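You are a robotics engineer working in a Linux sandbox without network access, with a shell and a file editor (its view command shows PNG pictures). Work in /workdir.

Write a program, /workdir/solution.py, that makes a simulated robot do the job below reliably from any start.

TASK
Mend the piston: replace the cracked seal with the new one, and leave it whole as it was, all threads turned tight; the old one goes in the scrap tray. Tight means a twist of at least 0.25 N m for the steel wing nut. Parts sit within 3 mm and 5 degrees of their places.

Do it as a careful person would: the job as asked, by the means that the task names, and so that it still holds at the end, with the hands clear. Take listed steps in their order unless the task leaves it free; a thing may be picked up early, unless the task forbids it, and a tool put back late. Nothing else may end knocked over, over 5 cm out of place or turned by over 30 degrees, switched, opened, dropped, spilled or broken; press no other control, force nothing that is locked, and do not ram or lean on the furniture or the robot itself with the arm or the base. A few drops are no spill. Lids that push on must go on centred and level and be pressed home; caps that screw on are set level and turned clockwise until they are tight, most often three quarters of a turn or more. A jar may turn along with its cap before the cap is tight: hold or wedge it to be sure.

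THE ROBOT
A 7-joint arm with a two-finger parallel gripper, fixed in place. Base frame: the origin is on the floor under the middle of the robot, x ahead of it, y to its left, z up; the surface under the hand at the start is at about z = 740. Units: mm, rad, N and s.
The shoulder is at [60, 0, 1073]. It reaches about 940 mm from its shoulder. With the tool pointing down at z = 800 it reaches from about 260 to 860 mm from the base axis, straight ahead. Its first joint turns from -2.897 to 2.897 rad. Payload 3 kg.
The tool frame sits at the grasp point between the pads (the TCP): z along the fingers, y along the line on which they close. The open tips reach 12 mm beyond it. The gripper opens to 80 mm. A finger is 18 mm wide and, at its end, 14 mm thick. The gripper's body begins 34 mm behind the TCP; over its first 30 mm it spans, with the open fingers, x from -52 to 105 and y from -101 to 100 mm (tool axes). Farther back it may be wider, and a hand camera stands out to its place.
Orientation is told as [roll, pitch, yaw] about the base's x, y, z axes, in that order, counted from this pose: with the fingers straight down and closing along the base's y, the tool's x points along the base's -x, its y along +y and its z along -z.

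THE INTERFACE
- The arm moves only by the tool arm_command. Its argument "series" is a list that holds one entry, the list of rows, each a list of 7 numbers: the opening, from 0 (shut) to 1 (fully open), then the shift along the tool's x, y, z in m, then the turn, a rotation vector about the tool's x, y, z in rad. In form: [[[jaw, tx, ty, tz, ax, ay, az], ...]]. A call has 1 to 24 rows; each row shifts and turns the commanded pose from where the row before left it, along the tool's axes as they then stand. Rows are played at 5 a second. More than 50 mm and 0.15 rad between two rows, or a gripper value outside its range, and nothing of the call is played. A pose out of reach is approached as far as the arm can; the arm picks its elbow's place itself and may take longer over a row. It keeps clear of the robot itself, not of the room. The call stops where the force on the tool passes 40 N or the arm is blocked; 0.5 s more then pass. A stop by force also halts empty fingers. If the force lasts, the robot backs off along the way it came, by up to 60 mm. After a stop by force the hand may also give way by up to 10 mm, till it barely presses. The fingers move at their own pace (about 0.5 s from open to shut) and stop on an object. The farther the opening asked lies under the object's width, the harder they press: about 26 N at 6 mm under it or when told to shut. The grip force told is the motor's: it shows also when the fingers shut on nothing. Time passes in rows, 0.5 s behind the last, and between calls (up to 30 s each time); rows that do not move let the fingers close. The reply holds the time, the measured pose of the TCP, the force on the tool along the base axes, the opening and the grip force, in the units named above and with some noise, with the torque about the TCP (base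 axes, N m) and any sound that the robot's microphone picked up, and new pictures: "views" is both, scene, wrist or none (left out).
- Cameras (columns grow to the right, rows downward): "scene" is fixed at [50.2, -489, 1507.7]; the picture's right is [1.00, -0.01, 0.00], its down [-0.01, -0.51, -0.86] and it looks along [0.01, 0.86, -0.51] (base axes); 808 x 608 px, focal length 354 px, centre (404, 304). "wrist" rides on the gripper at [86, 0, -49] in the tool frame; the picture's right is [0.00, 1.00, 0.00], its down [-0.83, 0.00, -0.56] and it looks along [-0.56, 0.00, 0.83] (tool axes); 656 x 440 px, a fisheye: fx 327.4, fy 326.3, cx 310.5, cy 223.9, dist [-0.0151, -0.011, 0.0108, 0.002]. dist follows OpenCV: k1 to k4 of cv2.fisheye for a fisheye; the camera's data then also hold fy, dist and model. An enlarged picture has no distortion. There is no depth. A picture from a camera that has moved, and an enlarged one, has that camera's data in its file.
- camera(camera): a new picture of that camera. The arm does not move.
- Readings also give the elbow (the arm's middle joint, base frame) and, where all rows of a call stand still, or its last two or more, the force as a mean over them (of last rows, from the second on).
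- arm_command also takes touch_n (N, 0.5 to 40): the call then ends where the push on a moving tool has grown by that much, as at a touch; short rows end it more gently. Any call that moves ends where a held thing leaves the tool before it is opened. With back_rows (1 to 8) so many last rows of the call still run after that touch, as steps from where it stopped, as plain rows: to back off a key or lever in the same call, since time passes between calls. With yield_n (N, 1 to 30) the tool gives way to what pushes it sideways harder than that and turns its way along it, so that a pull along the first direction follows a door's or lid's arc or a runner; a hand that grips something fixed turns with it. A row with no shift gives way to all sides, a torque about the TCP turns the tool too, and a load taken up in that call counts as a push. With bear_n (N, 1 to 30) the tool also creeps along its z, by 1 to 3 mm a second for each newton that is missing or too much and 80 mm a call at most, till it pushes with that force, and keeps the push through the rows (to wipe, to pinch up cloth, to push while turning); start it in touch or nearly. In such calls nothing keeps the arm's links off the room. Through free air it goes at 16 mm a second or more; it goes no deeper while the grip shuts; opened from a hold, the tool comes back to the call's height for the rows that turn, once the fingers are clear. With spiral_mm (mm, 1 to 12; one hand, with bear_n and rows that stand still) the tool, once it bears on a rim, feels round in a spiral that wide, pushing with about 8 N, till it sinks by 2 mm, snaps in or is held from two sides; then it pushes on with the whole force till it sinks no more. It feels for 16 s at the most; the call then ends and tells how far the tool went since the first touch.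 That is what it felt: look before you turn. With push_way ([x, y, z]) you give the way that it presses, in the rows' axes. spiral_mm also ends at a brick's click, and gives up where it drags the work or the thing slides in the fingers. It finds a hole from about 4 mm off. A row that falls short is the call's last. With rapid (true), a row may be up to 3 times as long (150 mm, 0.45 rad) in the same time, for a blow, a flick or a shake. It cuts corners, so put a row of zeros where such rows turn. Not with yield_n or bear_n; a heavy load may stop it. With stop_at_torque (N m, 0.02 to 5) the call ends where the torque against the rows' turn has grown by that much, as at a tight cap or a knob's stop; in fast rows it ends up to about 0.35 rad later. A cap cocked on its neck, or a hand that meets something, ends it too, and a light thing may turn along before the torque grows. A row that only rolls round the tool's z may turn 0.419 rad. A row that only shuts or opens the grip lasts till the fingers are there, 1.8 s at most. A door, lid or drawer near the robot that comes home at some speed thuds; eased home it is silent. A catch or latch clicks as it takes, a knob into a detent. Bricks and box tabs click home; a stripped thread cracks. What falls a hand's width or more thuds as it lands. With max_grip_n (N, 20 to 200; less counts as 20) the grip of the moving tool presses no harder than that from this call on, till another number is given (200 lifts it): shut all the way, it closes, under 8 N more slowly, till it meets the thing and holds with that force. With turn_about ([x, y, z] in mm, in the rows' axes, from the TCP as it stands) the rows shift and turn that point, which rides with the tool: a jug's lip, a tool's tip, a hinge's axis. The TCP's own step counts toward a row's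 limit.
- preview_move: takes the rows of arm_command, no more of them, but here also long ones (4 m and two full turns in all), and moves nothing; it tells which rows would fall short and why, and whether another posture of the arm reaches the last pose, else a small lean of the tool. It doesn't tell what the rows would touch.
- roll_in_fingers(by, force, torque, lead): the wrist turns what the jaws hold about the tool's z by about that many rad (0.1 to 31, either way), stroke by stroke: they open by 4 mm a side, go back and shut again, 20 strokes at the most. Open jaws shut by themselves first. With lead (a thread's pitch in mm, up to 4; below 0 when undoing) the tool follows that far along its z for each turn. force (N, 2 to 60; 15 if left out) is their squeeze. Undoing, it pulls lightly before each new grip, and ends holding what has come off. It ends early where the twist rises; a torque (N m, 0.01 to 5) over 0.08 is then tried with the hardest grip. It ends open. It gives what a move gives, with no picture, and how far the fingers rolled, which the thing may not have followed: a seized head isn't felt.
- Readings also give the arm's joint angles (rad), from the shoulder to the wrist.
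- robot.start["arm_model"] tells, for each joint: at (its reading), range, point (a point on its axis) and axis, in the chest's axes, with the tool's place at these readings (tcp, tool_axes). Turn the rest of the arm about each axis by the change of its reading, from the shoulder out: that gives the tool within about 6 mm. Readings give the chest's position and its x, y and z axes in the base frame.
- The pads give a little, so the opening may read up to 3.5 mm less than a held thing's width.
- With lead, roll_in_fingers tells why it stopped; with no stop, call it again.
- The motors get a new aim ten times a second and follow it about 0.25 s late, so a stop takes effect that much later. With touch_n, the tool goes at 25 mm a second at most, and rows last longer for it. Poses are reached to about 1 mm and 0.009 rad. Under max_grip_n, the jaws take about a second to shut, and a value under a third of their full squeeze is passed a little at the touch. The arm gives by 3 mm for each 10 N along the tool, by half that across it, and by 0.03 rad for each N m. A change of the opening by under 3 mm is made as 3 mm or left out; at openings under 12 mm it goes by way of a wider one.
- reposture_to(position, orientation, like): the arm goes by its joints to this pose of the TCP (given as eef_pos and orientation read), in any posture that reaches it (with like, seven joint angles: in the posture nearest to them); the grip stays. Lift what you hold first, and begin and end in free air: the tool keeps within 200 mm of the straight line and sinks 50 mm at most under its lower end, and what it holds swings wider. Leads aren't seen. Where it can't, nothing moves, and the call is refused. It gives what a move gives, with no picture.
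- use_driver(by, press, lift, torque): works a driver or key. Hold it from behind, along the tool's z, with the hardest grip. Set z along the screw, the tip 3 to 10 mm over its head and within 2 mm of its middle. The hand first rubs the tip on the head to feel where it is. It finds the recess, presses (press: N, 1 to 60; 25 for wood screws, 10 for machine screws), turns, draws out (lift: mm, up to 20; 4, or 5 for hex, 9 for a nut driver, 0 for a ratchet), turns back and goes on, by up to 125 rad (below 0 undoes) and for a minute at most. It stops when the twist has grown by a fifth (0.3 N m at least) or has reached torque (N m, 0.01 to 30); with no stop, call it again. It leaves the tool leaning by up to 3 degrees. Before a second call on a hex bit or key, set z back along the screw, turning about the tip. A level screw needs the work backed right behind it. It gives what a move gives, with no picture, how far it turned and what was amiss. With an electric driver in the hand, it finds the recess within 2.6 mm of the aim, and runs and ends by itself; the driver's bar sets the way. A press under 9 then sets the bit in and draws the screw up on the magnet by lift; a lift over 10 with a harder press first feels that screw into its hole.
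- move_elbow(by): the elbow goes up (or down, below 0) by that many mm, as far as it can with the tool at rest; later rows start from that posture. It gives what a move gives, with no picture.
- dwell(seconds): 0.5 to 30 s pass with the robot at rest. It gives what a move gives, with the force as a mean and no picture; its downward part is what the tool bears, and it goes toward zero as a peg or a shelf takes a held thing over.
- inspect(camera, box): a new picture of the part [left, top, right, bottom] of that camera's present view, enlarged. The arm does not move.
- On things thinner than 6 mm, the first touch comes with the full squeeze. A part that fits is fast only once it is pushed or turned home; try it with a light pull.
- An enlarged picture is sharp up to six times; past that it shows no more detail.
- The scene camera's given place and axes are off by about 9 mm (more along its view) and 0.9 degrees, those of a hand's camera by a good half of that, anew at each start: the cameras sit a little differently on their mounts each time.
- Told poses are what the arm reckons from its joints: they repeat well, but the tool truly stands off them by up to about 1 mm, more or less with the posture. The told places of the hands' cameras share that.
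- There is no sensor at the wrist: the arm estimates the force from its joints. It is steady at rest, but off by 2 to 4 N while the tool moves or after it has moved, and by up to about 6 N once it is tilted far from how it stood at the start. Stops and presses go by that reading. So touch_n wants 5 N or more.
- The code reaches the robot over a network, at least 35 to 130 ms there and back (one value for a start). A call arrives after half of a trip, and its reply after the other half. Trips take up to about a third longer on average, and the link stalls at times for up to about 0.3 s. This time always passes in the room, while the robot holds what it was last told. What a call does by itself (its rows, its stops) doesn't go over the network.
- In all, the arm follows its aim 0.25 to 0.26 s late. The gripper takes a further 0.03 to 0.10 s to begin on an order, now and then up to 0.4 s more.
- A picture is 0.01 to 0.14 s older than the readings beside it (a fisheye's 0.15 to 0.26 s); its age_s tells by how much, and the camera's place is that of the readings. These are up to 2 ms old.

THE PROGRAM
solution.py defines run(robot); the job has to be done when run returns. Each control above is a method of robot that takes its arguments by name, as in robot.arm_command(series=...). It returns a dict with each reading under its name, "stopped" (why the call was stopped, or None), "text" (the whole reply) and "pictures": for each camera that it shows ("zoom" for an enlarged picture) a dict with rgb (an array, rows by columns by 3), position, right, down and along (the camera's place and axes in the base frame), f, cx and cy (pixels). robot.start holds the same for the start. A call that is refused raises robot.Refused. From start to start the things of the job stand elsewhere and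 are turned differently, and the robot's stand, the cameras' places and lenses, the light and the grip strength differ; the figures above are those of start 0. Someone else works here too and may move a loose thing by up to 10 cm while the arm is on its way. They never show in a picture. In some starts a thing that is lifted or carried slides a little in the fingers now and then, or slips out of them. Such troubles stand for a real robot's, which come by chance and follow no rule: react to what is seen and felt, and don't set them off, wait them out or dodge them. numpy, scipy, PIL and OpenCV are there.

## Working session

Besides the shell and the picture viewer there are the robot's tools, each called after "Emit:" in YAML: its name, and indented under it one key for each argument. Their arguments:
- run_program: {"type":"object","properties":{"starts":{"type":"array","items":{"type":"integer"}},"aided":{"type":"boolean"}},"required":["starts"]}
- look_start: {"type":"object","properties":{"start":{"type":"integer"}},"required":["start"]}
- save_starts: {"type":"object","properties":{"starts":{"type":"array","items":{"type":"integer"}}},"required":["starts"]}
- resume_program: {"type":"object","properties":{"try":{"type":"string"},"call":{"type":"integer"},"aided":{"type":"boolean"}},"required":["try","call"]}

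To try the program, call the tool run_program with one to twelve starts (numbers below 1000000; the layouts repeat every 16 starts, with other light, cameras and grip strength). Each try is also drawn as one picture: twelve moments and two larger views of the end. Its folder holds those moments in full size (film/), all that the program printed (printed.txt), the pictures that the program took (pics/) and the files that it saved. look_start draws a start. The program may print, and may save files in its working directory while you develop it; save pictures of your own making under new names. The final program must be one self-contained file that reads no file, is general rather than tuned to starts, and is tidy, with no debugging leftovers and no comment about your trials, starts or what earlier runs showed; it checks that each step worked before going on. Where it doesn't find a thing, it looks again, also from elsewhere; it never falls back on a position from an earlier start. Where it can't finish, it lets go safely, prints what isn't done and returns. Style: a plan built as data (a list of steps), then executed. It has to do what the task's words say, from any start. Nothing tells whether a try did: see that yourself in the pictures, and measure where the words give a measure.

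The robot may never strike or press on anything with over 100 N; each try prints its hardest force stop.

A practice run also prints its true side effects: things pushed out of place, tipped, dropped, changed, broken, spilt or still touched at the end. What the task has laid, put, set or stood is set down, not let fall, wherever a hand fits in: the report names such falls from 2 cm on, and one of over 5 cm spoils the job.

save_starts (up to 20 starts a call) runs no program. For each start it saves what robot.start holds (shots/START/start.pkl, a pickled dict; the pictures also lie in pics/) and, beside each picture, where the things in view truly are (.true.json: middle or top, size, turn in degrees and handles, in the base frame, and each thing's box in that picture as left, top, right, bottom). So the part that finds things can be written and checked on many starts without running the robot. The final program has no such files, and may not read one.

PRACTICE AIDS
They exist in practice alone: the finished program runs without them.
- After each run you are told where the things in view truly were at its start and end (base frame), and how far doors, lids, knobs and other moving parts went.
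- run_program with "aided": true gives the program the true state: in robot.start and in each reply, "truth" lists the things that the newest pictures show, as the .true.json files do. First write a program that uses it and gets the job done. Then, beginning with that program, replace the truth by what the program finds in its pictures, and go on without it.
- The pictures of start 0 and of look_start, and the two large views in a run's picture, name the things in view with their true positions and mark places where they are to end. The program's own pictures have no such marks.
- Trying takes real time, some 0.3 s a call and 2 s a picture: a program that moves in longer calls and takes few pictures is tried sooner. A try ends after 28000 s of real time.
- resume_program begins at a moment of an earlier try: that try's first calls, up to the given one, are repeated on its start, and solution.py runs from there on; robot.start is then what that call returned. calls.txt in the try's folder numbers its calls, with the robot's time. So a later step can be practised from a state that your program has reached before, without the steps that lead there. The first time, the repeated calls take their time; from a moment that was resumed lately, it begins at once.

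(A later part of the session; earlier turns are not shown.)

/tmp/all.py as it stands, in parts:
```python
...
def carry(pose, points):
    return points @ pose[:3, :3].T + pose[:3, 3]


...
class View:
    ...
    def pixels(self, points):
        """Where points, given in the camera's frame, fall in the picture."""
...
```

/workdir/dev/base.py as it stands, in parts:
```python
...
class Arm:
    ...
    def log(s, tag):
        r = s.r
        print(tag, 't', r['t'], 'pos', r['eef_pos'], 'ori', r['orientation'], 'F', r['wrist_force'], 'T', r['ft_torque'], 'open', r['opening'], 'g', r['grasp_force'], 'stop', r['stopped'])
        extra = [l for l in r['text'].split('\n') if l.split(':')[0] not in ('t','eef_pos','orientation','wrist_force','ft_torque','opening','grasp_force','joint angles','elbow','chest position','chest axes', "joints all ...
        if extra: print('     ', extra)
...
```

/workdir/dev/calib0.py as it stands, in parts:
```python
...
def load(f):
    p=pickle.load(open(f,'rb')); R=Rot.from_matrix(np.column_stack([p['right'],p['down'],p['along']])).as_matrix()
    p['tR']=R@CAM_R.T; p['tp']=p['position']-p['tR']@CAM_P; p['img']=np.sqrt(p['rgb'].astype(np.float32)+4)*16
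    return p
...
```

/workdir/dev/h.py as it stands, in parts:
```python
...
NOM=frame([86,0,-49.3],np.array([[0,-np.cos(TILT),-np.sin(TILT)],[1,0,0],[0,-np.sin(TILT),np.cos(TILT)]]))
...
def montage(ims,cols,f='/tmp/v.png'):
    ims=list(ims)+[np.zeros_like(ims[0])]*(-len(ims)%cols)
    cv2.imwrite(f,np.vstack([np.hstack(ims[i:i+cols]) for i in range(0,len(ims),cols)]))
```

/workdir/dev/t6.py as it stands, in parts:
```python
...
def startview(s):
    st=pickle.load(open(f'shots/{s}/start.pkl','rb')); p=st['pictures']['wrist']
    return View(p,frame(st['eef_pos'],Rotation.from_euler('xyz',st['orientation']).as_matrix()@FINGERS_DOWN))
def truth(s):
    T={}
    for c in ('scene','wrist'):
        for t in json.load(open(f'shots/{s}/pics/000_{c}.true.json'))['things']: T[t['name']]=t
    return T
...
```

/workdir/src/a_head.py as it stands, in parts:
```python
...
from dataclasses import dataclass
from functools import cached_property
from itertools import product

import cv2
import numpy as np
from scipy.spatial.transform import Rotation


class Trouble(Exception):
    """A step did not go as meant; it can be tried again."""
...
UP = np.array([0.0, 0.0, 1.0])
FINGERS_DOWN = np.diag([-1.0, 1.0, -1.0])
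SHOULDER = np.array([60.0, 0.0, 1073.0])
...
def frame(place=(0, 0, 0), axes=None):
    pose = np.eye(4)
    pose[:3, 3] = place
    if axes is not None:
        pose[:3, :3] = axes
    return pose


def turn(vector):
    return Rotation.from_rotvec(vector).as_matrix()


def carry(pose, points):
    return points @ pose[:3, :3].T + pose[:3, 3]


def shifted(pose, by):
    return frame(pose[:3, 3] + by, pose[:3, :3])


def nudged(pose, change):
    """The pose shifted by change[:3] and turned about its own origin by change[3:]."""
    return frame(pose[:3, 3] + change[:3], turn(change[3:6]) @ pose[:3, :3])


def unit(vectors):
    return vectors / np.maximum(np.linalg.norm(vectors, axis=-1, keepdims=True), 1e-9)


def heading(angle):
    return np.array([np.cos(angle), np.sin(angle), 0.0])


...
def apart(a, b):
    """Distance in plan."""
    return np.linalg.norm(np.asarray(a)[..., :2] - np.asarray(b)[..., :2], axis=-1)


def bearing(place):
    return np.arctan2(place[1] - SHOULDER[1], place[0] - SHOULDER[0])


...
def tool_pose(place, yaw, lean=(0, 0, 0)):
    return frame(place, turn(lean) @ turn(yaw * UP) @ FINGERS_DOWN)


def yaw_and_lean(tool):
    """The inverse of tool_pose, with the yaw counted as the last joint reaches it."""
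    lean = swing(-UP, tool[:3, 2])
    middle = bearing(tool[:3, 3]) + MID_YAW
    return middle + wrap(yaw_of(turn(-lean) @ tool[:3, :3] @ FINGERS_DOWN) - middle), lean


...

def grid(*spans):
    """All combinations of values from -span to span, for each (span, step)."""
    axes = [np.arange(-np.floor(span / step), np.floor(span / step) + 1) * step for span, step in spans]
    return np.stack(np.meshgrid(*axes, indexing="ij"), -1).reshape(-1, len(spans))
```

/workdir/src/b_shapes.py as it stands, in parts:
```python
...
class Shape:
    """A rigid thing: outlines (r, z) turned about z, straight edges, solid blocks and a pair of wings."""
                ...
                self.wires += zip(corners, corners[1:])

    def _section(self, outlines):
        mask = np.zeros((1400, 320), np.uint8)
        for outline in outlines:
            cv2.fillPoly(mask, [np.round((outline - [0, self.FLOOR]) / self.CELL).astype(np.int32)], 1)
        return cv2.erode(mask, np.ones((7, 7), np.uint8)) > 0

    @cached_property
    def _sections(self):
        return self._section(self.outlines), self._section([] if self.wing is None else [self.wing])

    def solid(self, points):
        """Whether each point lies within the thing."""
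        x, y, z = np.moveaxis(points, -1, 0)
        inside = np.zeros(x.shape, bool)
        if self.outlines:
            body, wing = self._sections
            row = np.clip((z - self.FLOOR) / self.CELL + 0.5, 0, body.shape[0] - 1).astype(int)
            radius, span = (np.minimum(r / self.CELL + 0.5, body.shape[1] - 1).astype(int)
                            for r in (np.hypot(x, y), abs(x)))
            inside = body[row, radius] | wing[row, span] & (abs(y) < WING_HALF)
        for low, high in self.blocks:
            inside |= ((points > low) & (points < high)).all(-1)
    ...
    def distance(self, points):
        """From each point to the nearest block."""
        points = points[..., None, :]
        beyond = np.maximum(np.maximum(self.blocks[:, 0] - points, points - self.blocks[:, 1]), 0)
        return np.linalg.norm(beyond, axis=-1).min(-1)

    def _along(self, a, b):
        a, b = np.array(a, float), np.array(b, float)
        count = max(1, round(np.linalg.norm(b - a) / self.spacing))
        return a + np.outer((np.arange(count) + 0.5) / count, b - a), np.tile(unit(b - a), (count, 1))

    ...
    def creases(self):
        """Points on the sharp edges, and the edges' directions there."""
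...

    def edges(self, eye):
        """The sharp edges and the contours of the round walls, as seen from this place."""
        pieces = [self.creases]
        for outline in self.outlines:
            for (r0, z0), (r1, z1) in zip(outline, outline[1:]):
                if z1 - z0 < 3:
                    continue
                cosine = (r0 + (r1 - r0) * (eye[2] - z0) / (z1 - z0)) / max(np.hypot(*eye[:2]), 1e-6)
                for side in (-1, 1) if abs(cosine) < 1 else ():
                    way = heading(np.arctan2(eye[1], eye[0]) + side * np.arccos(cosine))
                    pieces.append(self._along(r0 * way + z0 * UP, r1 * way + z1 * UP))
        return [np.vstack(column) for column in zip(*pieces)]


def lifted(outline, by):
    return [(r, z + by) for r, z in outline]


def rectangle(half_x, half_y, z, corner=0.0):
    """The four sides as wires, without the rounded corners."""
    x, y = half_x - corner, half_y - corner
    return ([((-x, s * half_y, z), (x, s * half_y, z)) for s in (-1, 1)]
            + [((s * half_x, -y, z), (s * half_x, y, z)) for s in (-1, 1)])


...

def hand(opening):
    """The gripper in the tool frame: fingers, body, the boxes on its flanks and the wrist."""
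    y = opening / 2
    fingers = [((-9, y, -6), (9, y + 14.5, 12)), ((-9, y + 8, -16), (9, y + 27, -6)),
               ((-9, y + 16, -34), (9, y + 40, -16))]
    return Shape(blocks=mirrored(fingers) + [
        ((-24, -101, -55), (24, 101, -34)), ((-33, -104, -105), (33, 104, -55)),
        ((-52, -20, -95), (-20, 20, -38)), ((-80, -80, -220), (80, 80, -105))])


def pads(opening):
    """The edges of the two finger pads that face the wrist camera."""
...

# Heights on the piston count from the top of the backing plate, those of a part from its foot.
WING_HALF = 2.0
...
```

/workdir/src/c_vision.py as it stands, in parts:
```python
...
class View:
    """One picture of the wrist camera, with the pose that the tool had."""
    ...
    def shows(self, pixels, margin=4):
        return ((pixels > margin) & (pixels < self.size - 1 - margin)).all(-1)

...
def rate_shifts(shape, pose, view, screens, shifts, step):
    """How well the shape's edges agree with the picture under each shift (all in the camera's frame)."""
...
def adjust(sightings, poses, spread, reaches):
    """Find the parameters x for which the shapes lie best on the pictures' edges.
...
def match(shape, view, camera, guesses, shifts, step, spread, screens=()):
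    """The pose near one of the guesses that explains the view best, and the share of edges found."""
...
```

View /tmp/v.png

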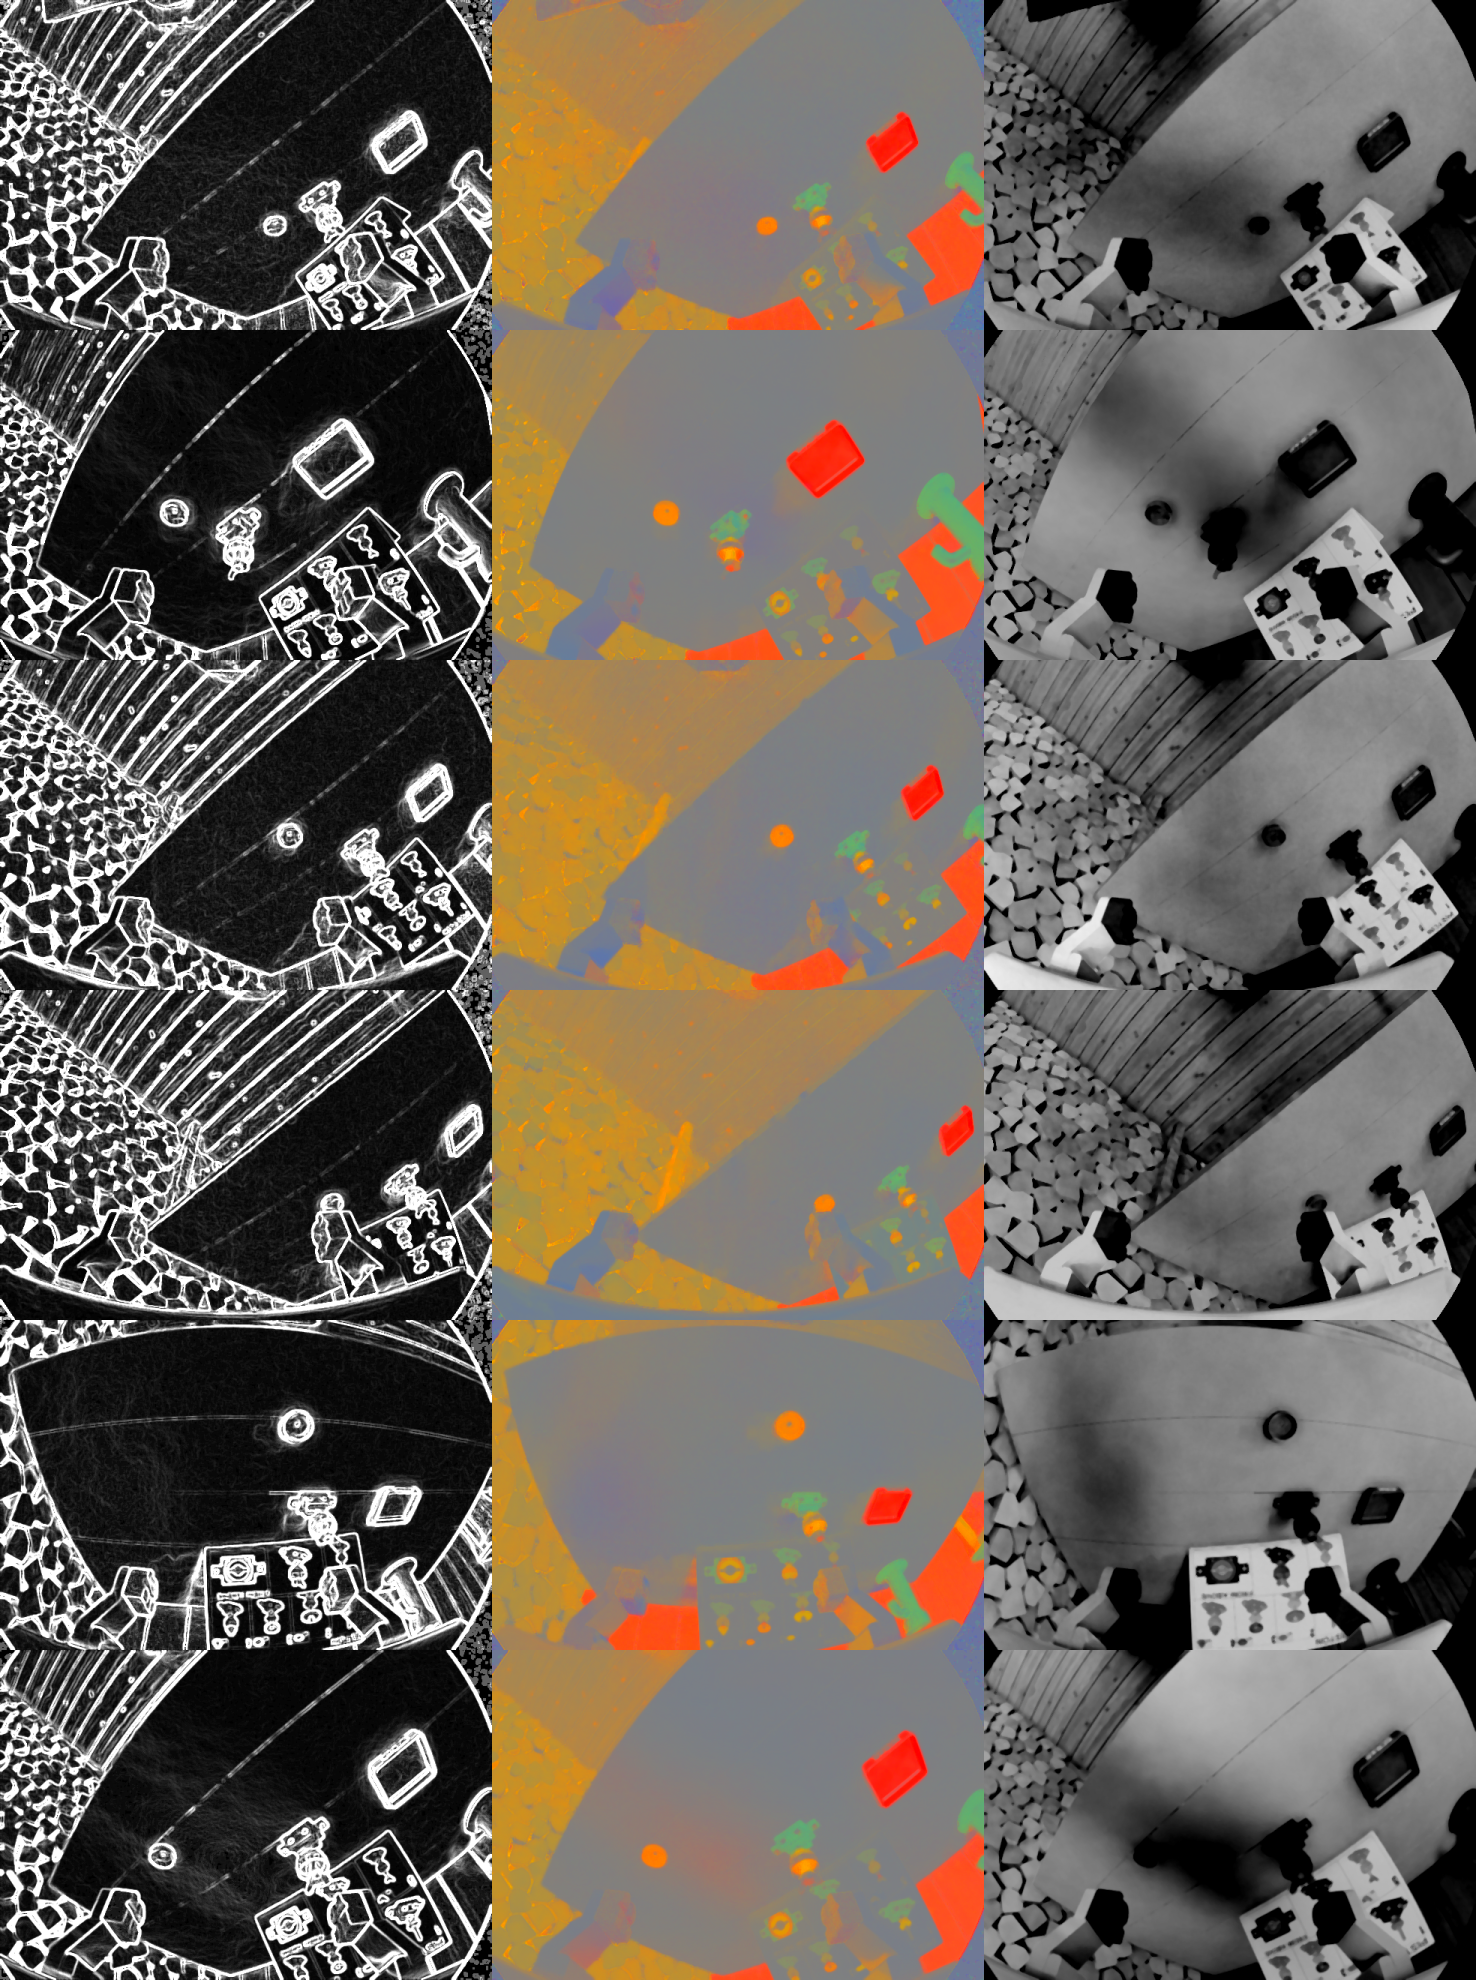

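```bash
cd /workdir; grep -h -o "stop .*" runs/*/printed.txt | sed 's/[0-9.]\+/N/g' | sort | uniq -c; grep -h "^      \[" runs/*/printed.txt | sed 's/[0-9.]\+/N/g' | sort | uniq -c | sort -rn | head -20; cat dev/e5.py dev/e6.py; cat runs/008_start2/printed.txt | cut -c1-260 | tail -30
```

```text
    302 stop None
      6 stop stopped in row N: the force on the tool changed by as much as was asked; the commanded pose now lies on the row's line, as far along as the tool got
      1 stop stopped in row N: the force on the tool passed its limit at N N (the readings are from after the stop); the commanded pose is now the measured one
      1 stop stopped in row N: the torque grew by the amount asked; the commanded pose is now the measured one
     22       ['mean force: [-N, N, -N]']
     20       ['mean force: [-N, -N, N]']
     17       ['mean force: [-N, N, N]']
     13       ["joints allow a turn about the tool's z of: [N, -N]"]
     11       ['mean force: [N, N, -N]', "joints allow a turn about the tool's z of: [N, -N]"]
     11       ['mean force: [-N, -N, -N]']
     10       ['out of reach, approached as far as the arm can: row N (row N: joint N at its end (N is at the shoulder); short by N mm and N rad)', "joints allow a turn about the tool's z of: [N, -N]"]
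     10       ['mean force: [N, -N, -N]']
      9       ['mean force: [-N, N, -N]', "joints allow a turn about the tool's z of: [N, -N]"]
      8       ['mean force: [N, N, -N]']
      8       ['mean force: [N, -N, N]']
      7       ['mean force: [N, N, N]']
      5       ["stopped in row N: the force on the tool changed by as much as was asked; the commanded pose now lies on the row's line, as far along as the tool got"]
      3       ['stops so far: N, the hardest at N N']
      2       ['out of reach, approached as far as the arm can: row N (row N: the arm is stretched; short by N mm and N rad)']
      2       ['mean force: [N, N, N]', "joints allow a turn about the tool's z of: [N, -N]"]
      2       ['mean force: [-N, N, N]', "joints allow a turn about the tool's z of: [N, -N]"]
      1       ['stops so far: N, the hardest at N N', 'stopped in row N: the force on the tool passed its limit at N N (the readings are from after the stop); the commanded pose is now the measured one']
      1       ['stops so far: N, the hardest at N N', "stopped in row N: the force on the tool changed by as much as was asked; the commanded pose now lies on the row's line, as far along as the tool got"]
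      1       ['stopped in row N: the torque grew by the amount asked; the commanded pose is now the measured one']
def run(robot):
    a = Arm(robot); a.jaw = 0
    P = np.array([693., 269, 864]); yaw = np.pi/4; y0 = -np.pi/4
    def tr(*names):
        r = robot.camera(camera='scene'); t = truth(r)
        for n in names: print('   TRUE', t.get(n))
    Z = [0,0,0,0,0,0,0]; O = [0.85,0,0,0,0,0,0]
    print(robot.preview_move(series=[[[0,0,0,-0.1,0,0,0]]])['text'])
    print(robot.preview_move(series=[[[0,-0.3,0,0,0,0,0]]]))
    for k in range(16):
        a.cmd([O] + [[0.85,0,0,0,0,0,-np.pi/8]]*8 + [[0.85,0,0,0.0005,0,0,0], Z], 'back')
        if k < 10: a.cmd([[0,0,0,0,0,0,np.pi/8]]*8 + [Z]*2, 'turn%d' % k, stop_at_torque=0.4)
        else: a.cmd([[0,0,0,0,0,0,np.pi/20]]*20 + [Z]*2, 'turn%d' % k, stop_at_torque=0.4)
        tr('steel wing nut')
        if a.r['stopped']: break
    for i in range(8):
        a.cmd([[0,0,0,0,0,0,0.03]] + [Z]*2, 'more')
        tr('steel wing nut')
def run(robot):
    a = Arm(robot); a.jaw = 0
    Z = [0,0,0,0,0,0,0]
    def tr():
        return truth(robot.camera(camera='scene'))['steel wing nut']['yaw']
    def step(d):
        r = robot.arm_command(series=[[[0,0,0,0,0,0,d]] + [Z]*2])
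        print('yaw %.1f' % np.degrees(r['orientation'][2]), 'nut', tr(), 'Tz', r['ft_torque'][2], 'F', r['wrist_force'], r['opening'], r['stopped'], r.get('sound'))
        return r
    for i in range(14):
        r = step(0.06)
        if r['ft_torque'][2] > 1.0: break
    r = robot.arm_command(series=[[[0,0,0,0,0,0,-0.1]]*10]); print(r['text'])
    for i in range(14): step(-0.1)
yaw 42.4 nut -93.0 Tz 0.75 F [-2.9, -2.0, 0.8] 21.7 None None
yaw 39.0 nut -97.0 Tz 0.88 F [-2.7, -0.5, 0.7] 21.9 None None
yaw 35.8 nut -99.0 Tz 0.81 F [-2.7, -2.9, 0.8] 21.9 None None
yaw 32.8 nut -102.0 Tz 1.13 F [-1.2, -3.0, -0.2] 22.0 None None
t: 291.9
eef_pos: [693.2, 269.6, 866.0]
orientation: [-0.002, -0.004, 1.53]
wrist_force: [-2.0, 1.6, -0.1]
ft_torque: [-0.09, -0.07, -0.18]
opening: 20.9
grasp_force: 27.1
joint angles: [0.131, 0.696, 0.319, 1.637, -0.267, 0.85, -0.974]
elbow: [316.9, 59.9, 1265.2]
joints allow a turn about the tool's z of: [3.665, -2.967]
chest position: [0.0, -0.1, 1072.9]
chest axes: [[1.0, 0.0, 0.0001], [0.0, 1.0, 0.0], [-0.0001, 0.0, 1.0]]
yaw 93.8 nut -102.0 Tz -0.1 F [1.6, 2.0, -0.9] 20.3 None None
yaw 99.2 nut -102.0 Tz -0.29 F [-0.4, 2.7, -1.4] 19.8 None None
yaw 104.3 nut -102.0 Tz -0.34 F [-2.7, 1.6, -1.3] 19.9 None None
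yaw 110.4 nut -102.0 Tz -0.24 F [-2.3, 1.2, 1.0] 20.5 None None
yaw 116.2 nut -102.0 Tz -0.17 F [-5.3, -1.3, 2.4] 21.1 None None
yaw 121.4 nut -102.0 Tz -0.54 F [-4.0, -0.9, 2.0] 21.5 None None
yaw 126.3 nut -98.0 Tz -0.96 F [-7.9, -2.6, 3.6] 21.7 None None
yaw 132.1 nut -92.0 Tz -0.81 F [-4.9, -0.8, 0.1] 21.7 None None
yaw 138.3 nut -85.0 Tz -0.69 F [-4.4, -0.7, 0.8] 21.7 None None
yaw 144.5 nut -79.0 Tz -0.43 F [-6.3, -2.0, -0.2] 21.5 None None
yaw 150.3 nut -73.0 Tz -0.26 F [-5.1, -0.5, -1.9] 21.5 None None
yaw 156.3 nut -67.0 Tz -0.19 F [-5.0, -1.7, -0.5] 21.5 None None
yaw 162.1 nut -61.0 Tz -0.21 F [-4.4, -1.9, 0.1] 21.5 None None
yaw 168.0 nut -55.0 Tz -0.28 F [-4.5, -2.3, -1.4] 21.3 None None
```

```bash
cd /workdir; cat > dev/t7.py <<'E'
exec(open('/workdir/dev/t6.py').read())
for s in range(16):
    v=startview(s); rgb=v.picture['rgb']; T=truth(s)
    t=np.log(cv2.medianBlur(rgb,3).astype(np.float32)+12)
    g=cv2.morphologyEx(np.log(cv2.medianBlur(rgb,5).astype(np.float32)+12),cv2.MORPH_GRADIENT,np.ones((3,3))).max(-1)
    n,l,st,_=cv2.connectedComponentsWithStats(cv2.erode((g<.08).astype(np.uint8),np.ones((3,3))))
    k=1+st[1:,4].argmax(); d=t-np.median(t[l==k],0); cam=np.linalg.inv(v.tool@NOM); o=''
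    for n,P in (('seal',T['new seal']['centre']),('tray',T['scrap tray']['top']),('clamp',[*T['steel wing nut']['centre'][:2],760])):
        u=v.pixels(carry(cam,np.array(P,float))).astype(int); w=d[u[1]-12:u[1]+13,u[0]-12:u[0]+13].reshape(-1,3)
        rg,gb=w[:,0]-w[:,1],w[:,1]-w[:,2]; sel=rg>.3 if n!='clamp' else rg<-.08
        if sel.sum()>10: o+=f' {n} rg{np.percentile(rg[sel],[15,50,85])} gb{np.percentile(gb[sel],[15,50,85])} L{np.median(w[sel].mean(1)):.2f}'
    print(s,o)
E
python3 dev/t7.py
```

```text
0  seal rg[0.39 0.45 0.5 ] gb[0.34 0.42 0.48] L-0.76 tray rg[1.02 1.06 1.11] gb[0.05 0.07 0.1 ] L-0.57 clamp rg[-0.24 -0.21 -0.15] gb[0.14 0.19 0.24] L-1.13
1  seal rg[0.35 0.4  0.43] gb[0.41 0.45 0.49] L-0.38 tray rg[0.86 1.03 1.07] gb[0.02 0.06 0.09] L-0.50 clamp rg[-0.31 -0.25 -0.19] gb[0.13 0.17 0.21] L-0.88Traceback (most recent call last):
  File "/workdir/dev/t7.py", line 8, in <module>
    for n,P in (('seal',T['new seal']['centre']),('tray',T['scrap tray']['top']),('clamp',[*T['steel wing nut']['centre'][:2],760])):
                                                         ~~~~~~~~~~~~~~~^^^^^^^
KeyError: 'top'
```

```bash
cd /workdir; sed -i "s/T\['scrap tray'\]\['top'\]/T['scrap tray'].get('top') or T['scrap tray']['centre']/" dev/t7.py; python3 dev/t7.py; cat shots/2/pics/000_wrist.true.json; for s in $(seq 0 15); do python3 -c "
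import json;print($s,[(k) for t in json.load(open('shots/$s/pics/000_wrist.true.json'))['things'] if t['name']=='scrap tray' for k in t])"; done
```

```text
0  seal rg[0.39 0.45 0.5 ] gb[0.34 0.42 0.48] L-0.76 tray rg[1.02 1.06 1.11] gb[0.05 0.07 0.1 ] L-0.57 clamp rg[-0.24 -0.21 -0.15] gb[0.14 0.19 0.24] L-1.13
1  seal rg[0.35 0.4  0.43] gb[0.41 0.45 0.49] L-0.38 tray rg[0.86 1.03 1.07] gb[0.02 0.06 0.09] L-0.50 clamp rg[-0.31 -0.25 -0.19] gb[0.13 0.17 0.21] L-0.88
2  seal rg[0.39 0.43 0.48] gb[0.45 0.5  0.53] L-0.54 tray rg[0.95 0.99 1.02] gb[0.08 0.1  0.11] L-0.55 clamp rg[-0.2  -0.15 -0.12] gb[0.12 0.17 0.23] L-1.47
3  seal rg[0.37 0.44 0.5 ] gb[0.32 0.41 0.48] L-0.76 tray rg[1.1  1.13 1.17] gb[0.05 0.08 0.12] L-1.03 clamp rg[-0.29 -0.24 -0.17] gb[0.11 0.14 0.18] L-1.15
4  seal rg[0.38 0.42 0.46] gb[0.38 0.44 0.49] L-0.69 tray rg[1.03 1.06 1.09] gb[0.07 0.08 0.09] L-0.57 clamp rg[-0.3  -0.2  -0.15] gb[0.07 0.14 0.18] L-1.39
5  seal rg[0.37 0.42 0.45] gb[0.34 0.41 0.44] L-0.54 tray rg[1.07 1.1  1.13] gb[0.03 0.04 0.06] L-0.66 clamp rg[-0.25 -0.23 -0.19] gb[0.1  0.14 0.16] L-1.23
6  seal rg[0.39 0.43 0.48] gb[0.36 0.43 0.47] L-0.69 tray rg[0.97 1.01 1.05] gb[0.04 0.05 0.07] L-0.46 clamp rg[-0.26 -0.22 -0.19] gb[0.14 0.18 0.2 ] L-1.03
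7  seal rg[0.4  0.45 0.48] gb[0.38 0.45 0.49] L-0.63 tray rg[1.01 1.1  1.14] gb[0.06 0.09 0.12] L-0.62 clamp rg[-0.26 -0.22 -0.17] gb[0.13 0.18 0.22] L-0.99
8  seal rg[0.33 0.37 0.43] gb[0.22 0.32 0.41] L-0.87 tray rg[0.99 1.04 1.08] gb[0.05 0.07 0.08] L-0.56 clamp rg[-0.27 -0.23 -0.16] gb[0.14 0.17 0.19] L-1.01
9  seal rg[0.38 0.46 0.5 ] gb[0.36 0.47 0.52] L-0.57 tray rg[0.86 1.07 1.12] gb[0.06 0.09 0.12] L-0.65 clamp rg[-0.23 -0.19 -0.13] gb[0.13 0.18 0.23] L-0.96
10  seal rg[0.42 0.48 0.51] gb[0.37 0.41 0.44] L-0.98 tray rg[0.94 0.97 0.99] gb[0.05 0.06 0.08] L-0.46 clamp rg[-0.21 -0.18 -0.15] gb[0.14 0.17 0.21] L-1.33
11  seal rg[0.37 0.4  0.42] gb[0.36 0.41 0.44] L-0.46 tray rg[0.95 1.02 1.06] gb[0.08 0.09 0.11] L-0.56 clamp rg[-0.25 -0.22 -0.16] gb[0.15 0.18 0.23] L-0.94
12  seal rg[0.32 0.36 0.46] gb[0.19 0.33 0.43] L-0.73 tray rg[1.04 1.1  1.15] gb[0.06 0.09 0.11] L-0.72 clamp rg[-0.25 -0.23 -0.15] gb[0.11 0.15 0.19] L-1.16
13  seal rg[0.31 0.33 0.38] gb[0.28 0.36 0.56] L-0.99 tray rg[0.96 1.1  1.15] gb[0.05 0.07 0.08] L-0.79 clamp rg[-0.26 -0.23 -0.17] gb[0.12 0.17 0.2 ] L-1.05
14  seal rg[0.43 0.48 0.51] gb[0.38 0.43 0.47] L-0.93 tray rg[0.96 1.   1.04] gb[0.05 0.06 0.07] L-0.51 clamp rg[-0.24 -0.21 -0.16] gb[0.16 0.18 0.2 ] L-1.21
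15  seal rg[0.36 0.4  0.45] gb[0.39 0.44 0.49] L-0.59 tray rg[0.9  1.04 1.07] gb[0.06 0.07 0.09] L-0.52 clamp rg[-0.31 -0.25 -0.21] gb[0.14 0.16 0.19] L-0.97
{"time_s": 0.0, "things": [{"name": "backing plate", "centre": [693.0, 269.0, 813.0], "size": [52.0, 49.0, 6.0], "yaw": -45.0, "tilt": 0, "foot_top_z": [810.0, 816.0], "box": [302, 279, 335, 289]}, {"name": "new seal", "centre": [650.0, 134.0, 749.0], "size": [57.0, 57.0, 19.0], "yaw": -143.0, "tilt": 0, "foot_top_z": [740.0, 759.0], "box": [214, 227, 251, 261]}, {"name": "brass follower", "centre": [693.0, 269.0, 835.0], "size": [46.0, 43.0, 30.0], "yaw": -45.0, "tilt": 0, "foot_top_z": [820.0, 850.0], "box": [303, 290, 334, 309]}, {"name": "steel wing nut", "centre": [693.0, 269.0, 864.0], "size": [50.0, 22.0, 28.0], "yaw": -45.0, "tilt": 0, "foot_top_z": [850.0, 878.0], "box": [305, 305, 333, 333]}, {"name": "cracked seal", "centre": [693.0, 269.0, 825.0], "size": [57.0, 57.0, 19.0], "yaw": -45.0, "tilt": 0, "foot_top_z": [816.0, 835.0], "box": [299, 281, 338, 315]}, {"name": "scrap tray", "top": [523.0, 453.0, 744.0], "size": [120.0, 100.0], "yaw": -45.0}, {"name": "scrap tray", "centre": [523.0, 453.0, 754.0], "size": [130.0, 110.0, 28.0], "yaw": -45.0, "tilt": 0, "foot_top_z": [740.0, 768.0], "box": [389, 114, 500, 225]}]}0 ['name', 'top', 'size', 'yaw']
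1 ['name', 'top', 'size', 'yaw']
2 ['name', 'top', 'size', 'yaw', 'name', 'centre', 'size', 'yaw', 'tilt', 'foot_top_z', 'box']
3 ['name', 'top', 'size', 'yaw', 'name', 'centre', 'size', 'yaw', 'tilt', 'foot_top_z', 'box']
4 ['name', 'top', 'size', 'yaw', 'name', 'centre', 'size', 'yaw', 'tilt', 'foot_top_z', 'box']
5 ['name', 'top', 'size', 'yaw']
6 ['name', 'top', 'size', 'yaw']
7 ['name', 'top', 'size', 'yaw']
8 ['name', 'top', 'size', 'yaw']
9 ['name', 'top', 'size', 'yaw']
10 ['name', 'top', 'size', 'yaw']
11 ['name', 'top', 'size', 'yaw']
12 ['name', 'top', 'size', 'yaw']
13 ['name', 'top', 'size', 'yaw']
14 ['name', 'top', 'size', 'yaw']
15 ['name', 'top', 'size', 'yaw']
```

```bash
cd /workdir; python3 - <<'E'
s=open('src/a_head.py').read()
s=s.replace("from functools import cached_property\n","from functools import cached_property, lru_cache\n")
s=s.replace("import numpy as np\n","import numpy as np\nfrom numpy.linalg import inv, norm\n")
s=s.replace("np.linalg.norm","norm")
s=s.replace('''def carry(pose''','''def turn_of(pose):
    return Rotation.from_matrix(pose[:3, :3]).as_rotvec()


def carry(pose''')
s=s.replace('''def nudged(''','''def raised(pose, by):
    return shifted(pose, by * UP)


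def spun(pose, about, angle):
    """The pose turned about the plumb line through a place."""
    return frame(about + turn(angle * UP) @ (pose[:3, 3] - about), turn(angle * UP) @ pose[:3, :3])


def nudged(''')
s=s.replace('''def grid(''','''def way(start, goal, pace, twist):
    """Tool poses from start to goal in even steps, round the robot and within the last joint's range."""
    a, b = (np.r_[bearing(pose[:3, 3]), apart(pose[:3, 3], SHOULDER), pose[2, 3], np.hstack(yaw_and_lean(pose))]
            for pose in (start, goal))
    length = norm((b - a)[:3] * [max(a[1], b[1]), 1, 1])
    count = int(np.ceil(max(length / pace, (abs(b[3] - a[3]) + norm(b[4:] - a[4:])) / twist, 1) - 1e-6))
    return [tool_pose([*(SHOULDER + radius * heading(angle))[:2], z], yaw, lean)
            for angle, radius, z, yaw, *lean in np.linspace(a, b, count + 1)[1:]]


def grid(''')
open('src/a_head.py','w').write(s)

s=open('src/b_shapes.py').read().replace("np.linalg.norm","norm")
s=s.replace('''    def _along(''','''    def hides(self, eye, points, margin):
        """Whether a block, grown by the margin, lies between the eye and each point."""
        rate = 1 / (points - eye + 1e-9)
        hidden = np.zeros(len(points), bool)
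        for low, high in self.blocks:
            a, b = (low - margin - eye) * rate, (high + margin - eye) * rate
            hidden |= np.maximum(np.minimum(a, b).max(1), 0) < np.minimum(np.maximum(a, b).min(1), 1)
        return hidden

    def _along(''')
s=s.replace('''    def edges(self, eye):''','''    @cached_property
    def ball(self):
        """The middle and the radius of a ball that holds the thing."""
        points = self.creases[0]
        middle = (points.min(0) + points.max(0)) / 2
        return middle, norm(points - middle, axis=1).max()

    def edges(self, eye):''')
s=s.replace('''def hand(opening):
    """The gripper in the tool frame: fingers, body, the boxes on its flanks and the wrist."""''','''def hand(opening, extra=()):
    """The gripper in the tool frame: fingers, body, the box on its flank and the wrist."""''')
s=s.replace("((-80, -80, -220), (80, 80, -105))])","((-80, -80, -220), (80, 80, -105)), *extra])")
s=s[:s.index("# Heights on the piston")]+'''@dataclass(frozen=True, eq=False)
class Thing:
    """Something that stands on the bench; its frame has the origin in the middle of its foot."""
    name: str
    shape: Shape
    colour: str
    area: tuple             # least and greatest that it covers in a plan view, mm^2
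    yaws: int               # headings to try within half a turn

    def standing(self, place):
        return [frame(place, turn(np.pi * k / self.yaws * UP)) for k in range(self.yaws)]


@dataclass(frozen=True, eq=False)
class Part(Thing):
    """A part of the piston."""
    seat: float             # height of its foot over the backing plate
    grip: float             # height of the TCP over its foot
    width: float            # between the pads


WING_HALF = 2.0
WING = [(11, 2.2), (13, 2.2), (24, 15), (24.8, 17.5), (24, 25), (22.5, 27.4), (20, 28.1),
        (12.5, 26.6), (11, 25.2), (8, 14)]
CUP = Shape([[(5.75, 0), (25.95, 0), (28.4, 19), (26.85, 19), (22.85, 4), (5.75, 4)]])
NUT = Part("wing nut", Shape([[(5.15, 0), (11, 0), (11, 14), (5.15, 14)]], wing=WING),
           "dull", (250, 5000), 12, seat=34, grip=14, width=22)
FOLLOWER = Part("follower", Shape([[(5.5, 0), (22.85, 0), (22.85, 6), (12, 6), (12, 30), (5.5, 30)]]),
                "orange", (400, 5000), 1, seat=4, grip=29, width=24)
OLD_SEAL = Part("cracked seal", CUP, "dull", (600, 7000), 1, seat=0, grip=19, width=56.5)
NEW_SEAL = Part("new seal", CUP, "orange", (400, 7000), 1, seat=0, grip=19, width=56.5)
TRAY = Thing("scrap tray", Shape(wires=rectangle(65, 55, 26, corner=14) + rectangle(61, 51, 1, corner=14),
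                                 blocks=[((-60, -50, 2), (60, 50, 25))], spacing=3.0),
             "red", (5000, 30000), 12)
TRAY_FLOOR = 4.0

# The piston's frame has the origin on top of the backing plate and x along the nut's wings.
ROD = [(0, -6), (25.95, -6), (25.95, 0), (4.8, 0), (4.8, 47.5), (3.9, 48.3), (0, 48.3)]
ROD_TOP = 48.5
PLATE_OVER_BENCH = 76.0
THREAD_PITCH, THREAD_LENGTH = 1.5, 9.0
CLAMP = Shape([[(0, -76), (55, -76), (55, -62), (38, -62), (38, -30), (0, -30)]], spacing=4.0)
CLAMP_AREA = (1500, 16000)


@lru_cache(None)
def piston_with(*parts):
    """The rod and the backing plate with these parts on their seats."""
    return Shape([ROD] + [lifted(part.shape.outlines[0], part.seat) for part in parts],
                 wing=lifted(WING, NUT.seat) if NUT in parts else None)


CAMERA_BLOCK = (30, -24, -105), (106, 24, -34)
LOAD_BLOCK = (-30, -30, -16), (30, 30, 34)


'''
open('src/b_shapes.py','w').write(s)
s=open('src/c_vision.py').read().replace("np.linalg.norm","norm").replace("np.linalg.inv","inv")
open('src/c_vision.py','w').write(s)
E
cat > src/d_arm.py <<'E'
# ----------------------------------------------------------- arm and camera

class Arm:
    """Moves the tool to poses in the base frame and keeps track of the commanded pose."""

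    def __init__(self, robot):
        self.robot, self.reading = robot, robot.start
        self.aim, self.jaws = self.tool, min(self.opening, 80.0)
        self.load = None        # the part in the fingers
        self.at_rest = True

    @property
    def tool(self):
        axes = Rotation.from_euler("xyz", self.reading["orientation"]).as_matrix()
        return frame(self.reading["eef_pos"], axes @ FINGERS_DOWN)

    @property
    def opening(self):
        return self.reading["opening"]

    def play(self, poses, **guards):
        """Go through the poses, a row each; returns whether a guard ended the move."""
        for first in range(0, len(poses), 24):
            batch = poses[first:first + 24]
            steps = [inv(a) @ b for a, b in zip([self.aim, *batch], batch)]
            rows = [np.r_[self.jaws / 80, step[:3, 3] / 1000, turn_of(step)].tolist() for step in steps]
            self.reading = self.robot.arm_command(series=[rows], **guards)
            self.aim, self.at_rest = batch[-1], False
            stop = self.reading["stopped"] or ""
            if "row's line" in stop:
                self.aim = raised(self.aim, self.tool[2, 3] - self.aim[2, 3])
            elif stop or "out of reach" in self.reading["text"]:
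                self.aim = self.tool
            self.check_load()
            if "asked" in stop:
                return True
            if stop or norm(self.tool[:3, 3] - batch[-1][:3, 3]) > 12:
                self.aim = self.tool
                raise Trouble(f"the arm fell short of its aim ({stop or 'out of reach'})")
        return False

    def check_load(self):
        if self.load and self.opening < self.held_at - min(6, self.held_at / 2):
            part, self.load = self.load, None
            raise Trouble(f"the {part.name} slipped out of the fingers")

    def move(self, goal, pace=40.0, twist=0.14, **guards):
        return self.play(way(self.aim, goal, pace, twist), **guards)

    def feel_to(self, goal, pace=4.0, push=6.0):
        """Go straight up or down; returns whether the tool met something."""
        return self.move(goal, pace, touch_n=push)

    def line_up(self, goal, within):
        """Come straight down to the pose, and again until the tool stands true."""
        for _ in range(4):
            self.move(raised(goal, 10), pace=25)
            self.move(goal, pace=4)
            self.aim = self.tool
            if apart(self.aim[:3, 3], goal[:3, 3]) < within:
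                return

    def open(self, width):
        self.jaws, self.load = min(width, 80.0), None
        self.play([self.aim])

    def shut(self):
        self.jaws = 0.0
        self.play([self.aim] * 2)
        self.held_at = self.opening

    def settle(self):
        if not self.at_rest:
            self.reading, self.at_rest = self.robot.dwell(seconds=0.5), True
            self.check_load()

    def twist(self):
        """The mean torque on the tool about the vertical."""
        return np.mean([self.robot.dwell(seconds=0.5)["ft_torque"][2] for _ in range(5)])


class Eye:
    """The wrist camera, and where it truly sits on the tool."""

    def __init__(self, arm):
        self.arm = arm
        picture = arm.reading["pictures"]["wrist"]
        self.lens = View(picture, arm.tool)
        axes = np.column_stack([picture[axis] for axis in ("right", "down", "along")])
        self.mount = inv(arm.tool) @ frame(picture["position"], axes)

    def camera(self, view):
        return view.tool @ self.mount

    def wide(self):
        self.arm.settle()
        return View(self.arm.robot.camera(camera="wrist")["pictures"]["wrist"], self.arm.tool)

    def close_up(self, place, radius):
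        self.arm.settle()
        seen = carry(inv(self.arm.tool @ self.mount), place)
        half = int(np.clip(radius * self.lens.focal[0] / norm(seen), 55, self.lens.size.min() / 2))
        middle = np.clip(self.lens.pixels(seen), half, self.lens.size - half).astype(int)
        reply = self.arm.robot.inspect(camera="wrist", box=np.r_[middle - half, middle + half].tolist())
        return View(reply["pictures"]["zoom"], self.arm.tool)

    def measure(self, shape, guesses, search, spread, screens=()):
        """Take a close-up and fit the shape to it; returns the pose, the share of edges found and the view.

        search is how far to look sideways and in height, and in what steps; spread is how far
        shift and turn may then change.
        """
        sideways, height, step = search
        middle, radius = shape.ball
        view = self.close_up(carry(guesses[0], middle), 1.1 * radius + sideways)
        shifts = grid((sideways, step), (sideways, step), (height, step))
        screens = [(hand(self.arm.opening), view.tool), *screens]
        return *match(shape, view, self.camera(view), guesses, shifts, step, spread, screens), view

    def align_on_fingers(self):
        """Find the camera's place roughly, from the open fingers."""
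        self.arm.open(80)
        shape = pads(self.arm.opening)
        views = [self.close_up(carry(self.arm.tool, np.array([0, side * 48, 2])), 30) for side in (-1, 1)]
        shifts = grid((17, 1), (17, 1), (17, 1))
        ratings = sum(rate_shifts(shape, inv(self.mount), view, [], shifts, 1.0) for view in views)
        tool = shifted(inv(self.mount), shifts[ratings.argmax()])
        self.fingers = [(shape, view, []) for view in views]
        x, found = adjust(self.fingers, lambda x: [tool @ nudged(np.eye(4), x)] * 2,
                          (3, 3, 3, 0.015, 0.015, 0.015), (1.5, 1, 0.6, 0.4))
        if found.min() < 0.6:
            raise Trouble("the fingers are not clear in the picture")
        self.mount = inv(tool @ nudged(np.eye(4), x))

    def align_on(self, shape, pose, views):
        """Fit the camera's place and the pose of a shape seen from several sides; returns that pose."""
        tool = inv(self.mount)

        def poses(x):
            moved = tool @ nudged(np.eye(4), x)
            return [moved @ inv(view.tool) @ nudged(pose, x[6:]) for view in views] + [moved] * 2

        sightings = [(shape, view, []) for view in views] + self.fingers
        x, found = adjust(sightings, poses, (2, 2, 2, 0.015, 0.015, 0.015, 3, 3, 3, 0, 0, 0.2),
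                          (2.5, 1.5, 1, 0.6, 0.4))
        if found.min() < 0.5:
            raise Trouble("the pictures of the piston do not agree")
        self.mount = inv(poses(x)[-1])
        return nudged(pose, x[6:])


E
cat > src/e_bench.py <<'E'
# -------------------------------------------------------------- the bench

def tone(rgb, size):
    return np.log(cv2.medianBlur(np.ascontiguousarray(rgb), size).astype(np.float32) + 12)


def disc(radius):
    return cv2.getStructuringElement(cv2.MORPH_ELLIPSE, (2 * int(radius) + 1,) * 2)


def largest(mask):
    count, labels, stats, _ = cv2.connectedComponentsWithStats(mask.astype(np.uint8), connectivity=4)
    return labels == (1 + stats[1:, cv2.CC_STAT_AREA].argmax() if count > 1 else -1)


def coloured(tint, colour):
    """Which of these tones, taken against the bench's grey, have the colour."""
    red, yellow = tint[..., 0] - tint[..., 1], tint[..., 1] - tint[..., 2]
    orange = (red > 0.12) & (yellow > 0.22)
    return {"green": red < -0.09, "red": (red > 0.65) & (yellow < 0.25), "orange": orange,
            "dull": ~orange & (red < 0.65)}[colour]


class Bench:
    """The bench top in plan, put together from wide pictures."""

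    CELL = 4.0

    def __init__(self):
        self.height = 740.0
        self.cells = np.stack(np.meshgrid(np.arange(-100, 1200, self.CELL), np.arange(-1000, 1000, self.CELL),
                                          indexing="ij"), -1)
        self.bare = np.zeros(self.cells.shape[:2], bool)    # when last seen
        self.top = self.bare.copy()                         # seen bare at any time

    def places(self, cells):
        return np.concatenate([cells, np.full(cells.shape[:-1] + (1,), self.height)], -1)

    def take_in(self, view, camera, screens):
        """Enter what a wide picture shows, save where a screen (shape, pose) hides the bench."""
        self.eye = camera[:3, 3]
        points = self.places(self.cells)
        rays = carry(inv(camera), points)
        pixels = view.pixels(rays).astype(np.float32)
        self.seen = (view.shows(pixels) & (unit(rays)[..., 2] > 0.55)
                     & (apart(points, self.eye) < 2.0 * (self.eye[2] - self.height)))
        for shape, pose in screens:
            self.seen[self.seen] = ~shape.hides(carry(inv(pose), self.eye), carry(inv(pose), points[self.seen]), 4)
        rgb = view.picture["rgb"]
        without_joints = tone(cv2.morphologyEx(rgb, cv2.MORPH_CLOSE, disc(2)), 5)
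        smooth = cv2.morphologyEx(without_joints, cv2.MORPH_GRADIENT, disc(1)).max(-1) < 0.075
        plain = largest(cv2.morphologyEx(smooth.astype(np.uint8), cv2.MORPH_OPEN, disc(2)))
        self.grey = np.median(without_joints[plain], 0)
        self.tint = cv2.remap(tone(rgb, 3) - self.grey, pixels, None, cv2.INTER_LINEAR)
        plain = cv2.remap(plain.astype(np.uint8), pixels, None, cv2.INTER_NEAREST)
        specks = cv2.morphologyEx(plain, cv2.MORPH_CLOSE, disc(2)) > 0
        self.bare[self.seen] = (specks & (np.ptp(self.tint, axis=-1) < 0.45))[self.seen]
        self.top |= self.bare

    def spots(self, colour, area):
        """Places where the last picture shows a patch of this colour and area on the bench."""
        mask = self.seen & ~self.bare & coloured(self.tint, colour)
        mask = cv2.morphologyEx(mask.astype(np.uint8), cv2.MORPH_CLOSE, disc(1))
        _, labels, stats, _ = cv2.connectedComponentsWithStats(mask)
        sizes = stats[:, cv2.CC_STAT_AREA] * self.CELL ** 2
        found = []
        for label in np.flatnonzero((sizes > area[0]) & (sizes < area[1])):
            patch = (labels == label).astype(np.uint8)
            around = (cv2.dilate(patch, disc(7)) > cv2.dilate(patch, disc(3))) & self.seen
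            if around.any() and self.bare[around].mean() > 0.3:
                place = self.places(self.cells[patch > 0].mean(0))
                found.append(place + (self.eye - place) * [1, 1, 0] * 15 / (self.eye[2] - self.height))
        return found

    def room(self):
        """For each cell, how far the bare bench reaches to all sides."""
        return cv2.distanceTransform(self.bare.astype(np.uint8), cv2.DIST_L2, 5) * self.CELL

    def fence(self):
        """Points on a wall round the open bench top: whatever stands beyond it may be tall."""
        top = cv2.morphologyEx(self.top.astype(np.uint8), cv2.MORPH_CLOSE, disc(90 / self.CELL))
        line = np.vstack(cv2.findContours(top, cv2.RETR_LIST, cv2.CHAIN_APPROX_NONE)[0])[::3, 0]
        foot = self.places(self.cells[line[:, 1], line[:, 0]])
        return np.vstack([foot + height * UP for height in range(10, 300, 40)])


E
cat > dev/t8.py <<'E'
exec(open('/workdir/dev/t6.py').read())
def planimg(b):
    im=np.clip(np.exp(b.tint)*128,0,255).astype(np.uint8)[...,::-1].copy(); im[~b.seen]//=6
    im[b.bare]=im[b.bare]*.6+np.array([100,0,0]); return im
ims=[]
for s in range(16):
    v=startview(s); T=truth(s); b=Bench(); t=time.time(); b.take_in(v,v.tool@NOM,[(hand(80),v.tool)]); t=time.time()-t
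    im=planimg(b)
    o=''
    for n,c,a,P in (('clamp','green',CLAMP_AREA,T['steel wing nut']['centre']),('seal','orange',NEW_SEAL.area,T['new seal']['centre']),('tray','red',TRAY.area,T['scrap tray'].get('top') or T['scrap tray']['centre']),('nut','dull',NUT.area,[0,0,0])):
        sp=b.spots(c,a); o+=f' {n} '+' '.join(str((p-P)[:2].round()) for p in sp)
        for p in sp: cv2.circle(im,(int((p[1]+1000)/4),int((p[0]+100)/4)),8,(0,255,255),1)
    print(s,round(t,2),o); ims.append(im[::-1,::-1][:,:480])
montage(ims,4)
E
python3 dev/t8.py
```

```text
0 0.13  clamp [-18.   5.] seal [-66. 130.] [-16.   7.] [-30. 158.] tray [-6. 10.] nut [533. 959.] [696. 373.]
1 0.13  clamp [5. 2.] seal [7. 1.] [187. 178.] [ 557. -466.] tray [13. 21.] nut [534. 305.] [1075. -152.]
2 0.12  clamp [-17.   9.] seal [-7.  7.] [  95. -441.] [118. 146.] tray [-4.  8.] nut [514. 458.] [643. 142.]
3 0.11  clamp [-16.  -0.] seal [-393.  624.] [-288. -204.] [-8.  1.] [236. 110.] tray [-256.  397.] [ 5. -4.] nut [290. -19.] [396.  71.] [555. -56.] [528. 514.] [549. 196.]
4 0.11  clamp [-87. 504.] [-12.  -7.] seal [-60. 205.] [-11.   4.] [ -7. 209.] tray [ 6. -6.] nut [488. 619.] [750. 240.]
5 0.12  clamp [-8. -6.] seal [-7. -5.] [ 92. 193.] [155. 196.] tray [7. 0.] nut [418. 550.] [539. 173.]
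6 0.12  clamp [-9. -6.] seal [-81. 205.] [-5. -3.] tray [-1.  4.] nut [834. 119.]
7 0.14  clamp [-6. -7.] seal [ 1. -2.] [106. 268.] tray [5. 1.] nut [610. 843.] [621. 159.] [1074. -157.] [1162.  -69.]
8 0.12  clamp [-117.  568.] [-9.  5.] seal  tray [-373.  358.] [5. 4.] nut [553. 557.]
9 0.13  clamp [-26. -24.] seal [-49. 238.] [-29. -15.] tray [  6. -35.] nut [768. 182.] [ 992. -215.]
10 0.13  clamp [-9.  2.] seal [ 3. -2.] [127.  98.] [ 150. -545.] [ 348. -620.] tray [8. 5.] nut [502. 480.] [600. 219.]
11 0.12  clamp [-3. -5.] seal [ 8. -3.] [258.  95.] tray [12. -4.] nut [ 319. -688.] [ 479. -789.] [ 506. -179.] [ 853. -787.] [961. 283.]
12 0.12  clamp [-23.   3.] seal [-677.  597.] [-6. 10.] tray [-409.  746.] [-7. -9.] nut 
13 0.12  clamp [-3. -2.] seal [-463.  557.] [-14.  -1.] [ 41. -46.] tray [12. -4.] nut 
14 0.11  clamp [-13.   5.] seal [-10.   4.] [ 23. 333.] tray [-2. 16.] nut [312. 196.] [410.  -5.] [595. 950.] [696. 155.]
15 0.1  clamp [-4.  1.] seal [-2. -8.] tray [3. 8.] nut [825. 221.] [ 922. -155.] [993. 253.]
```

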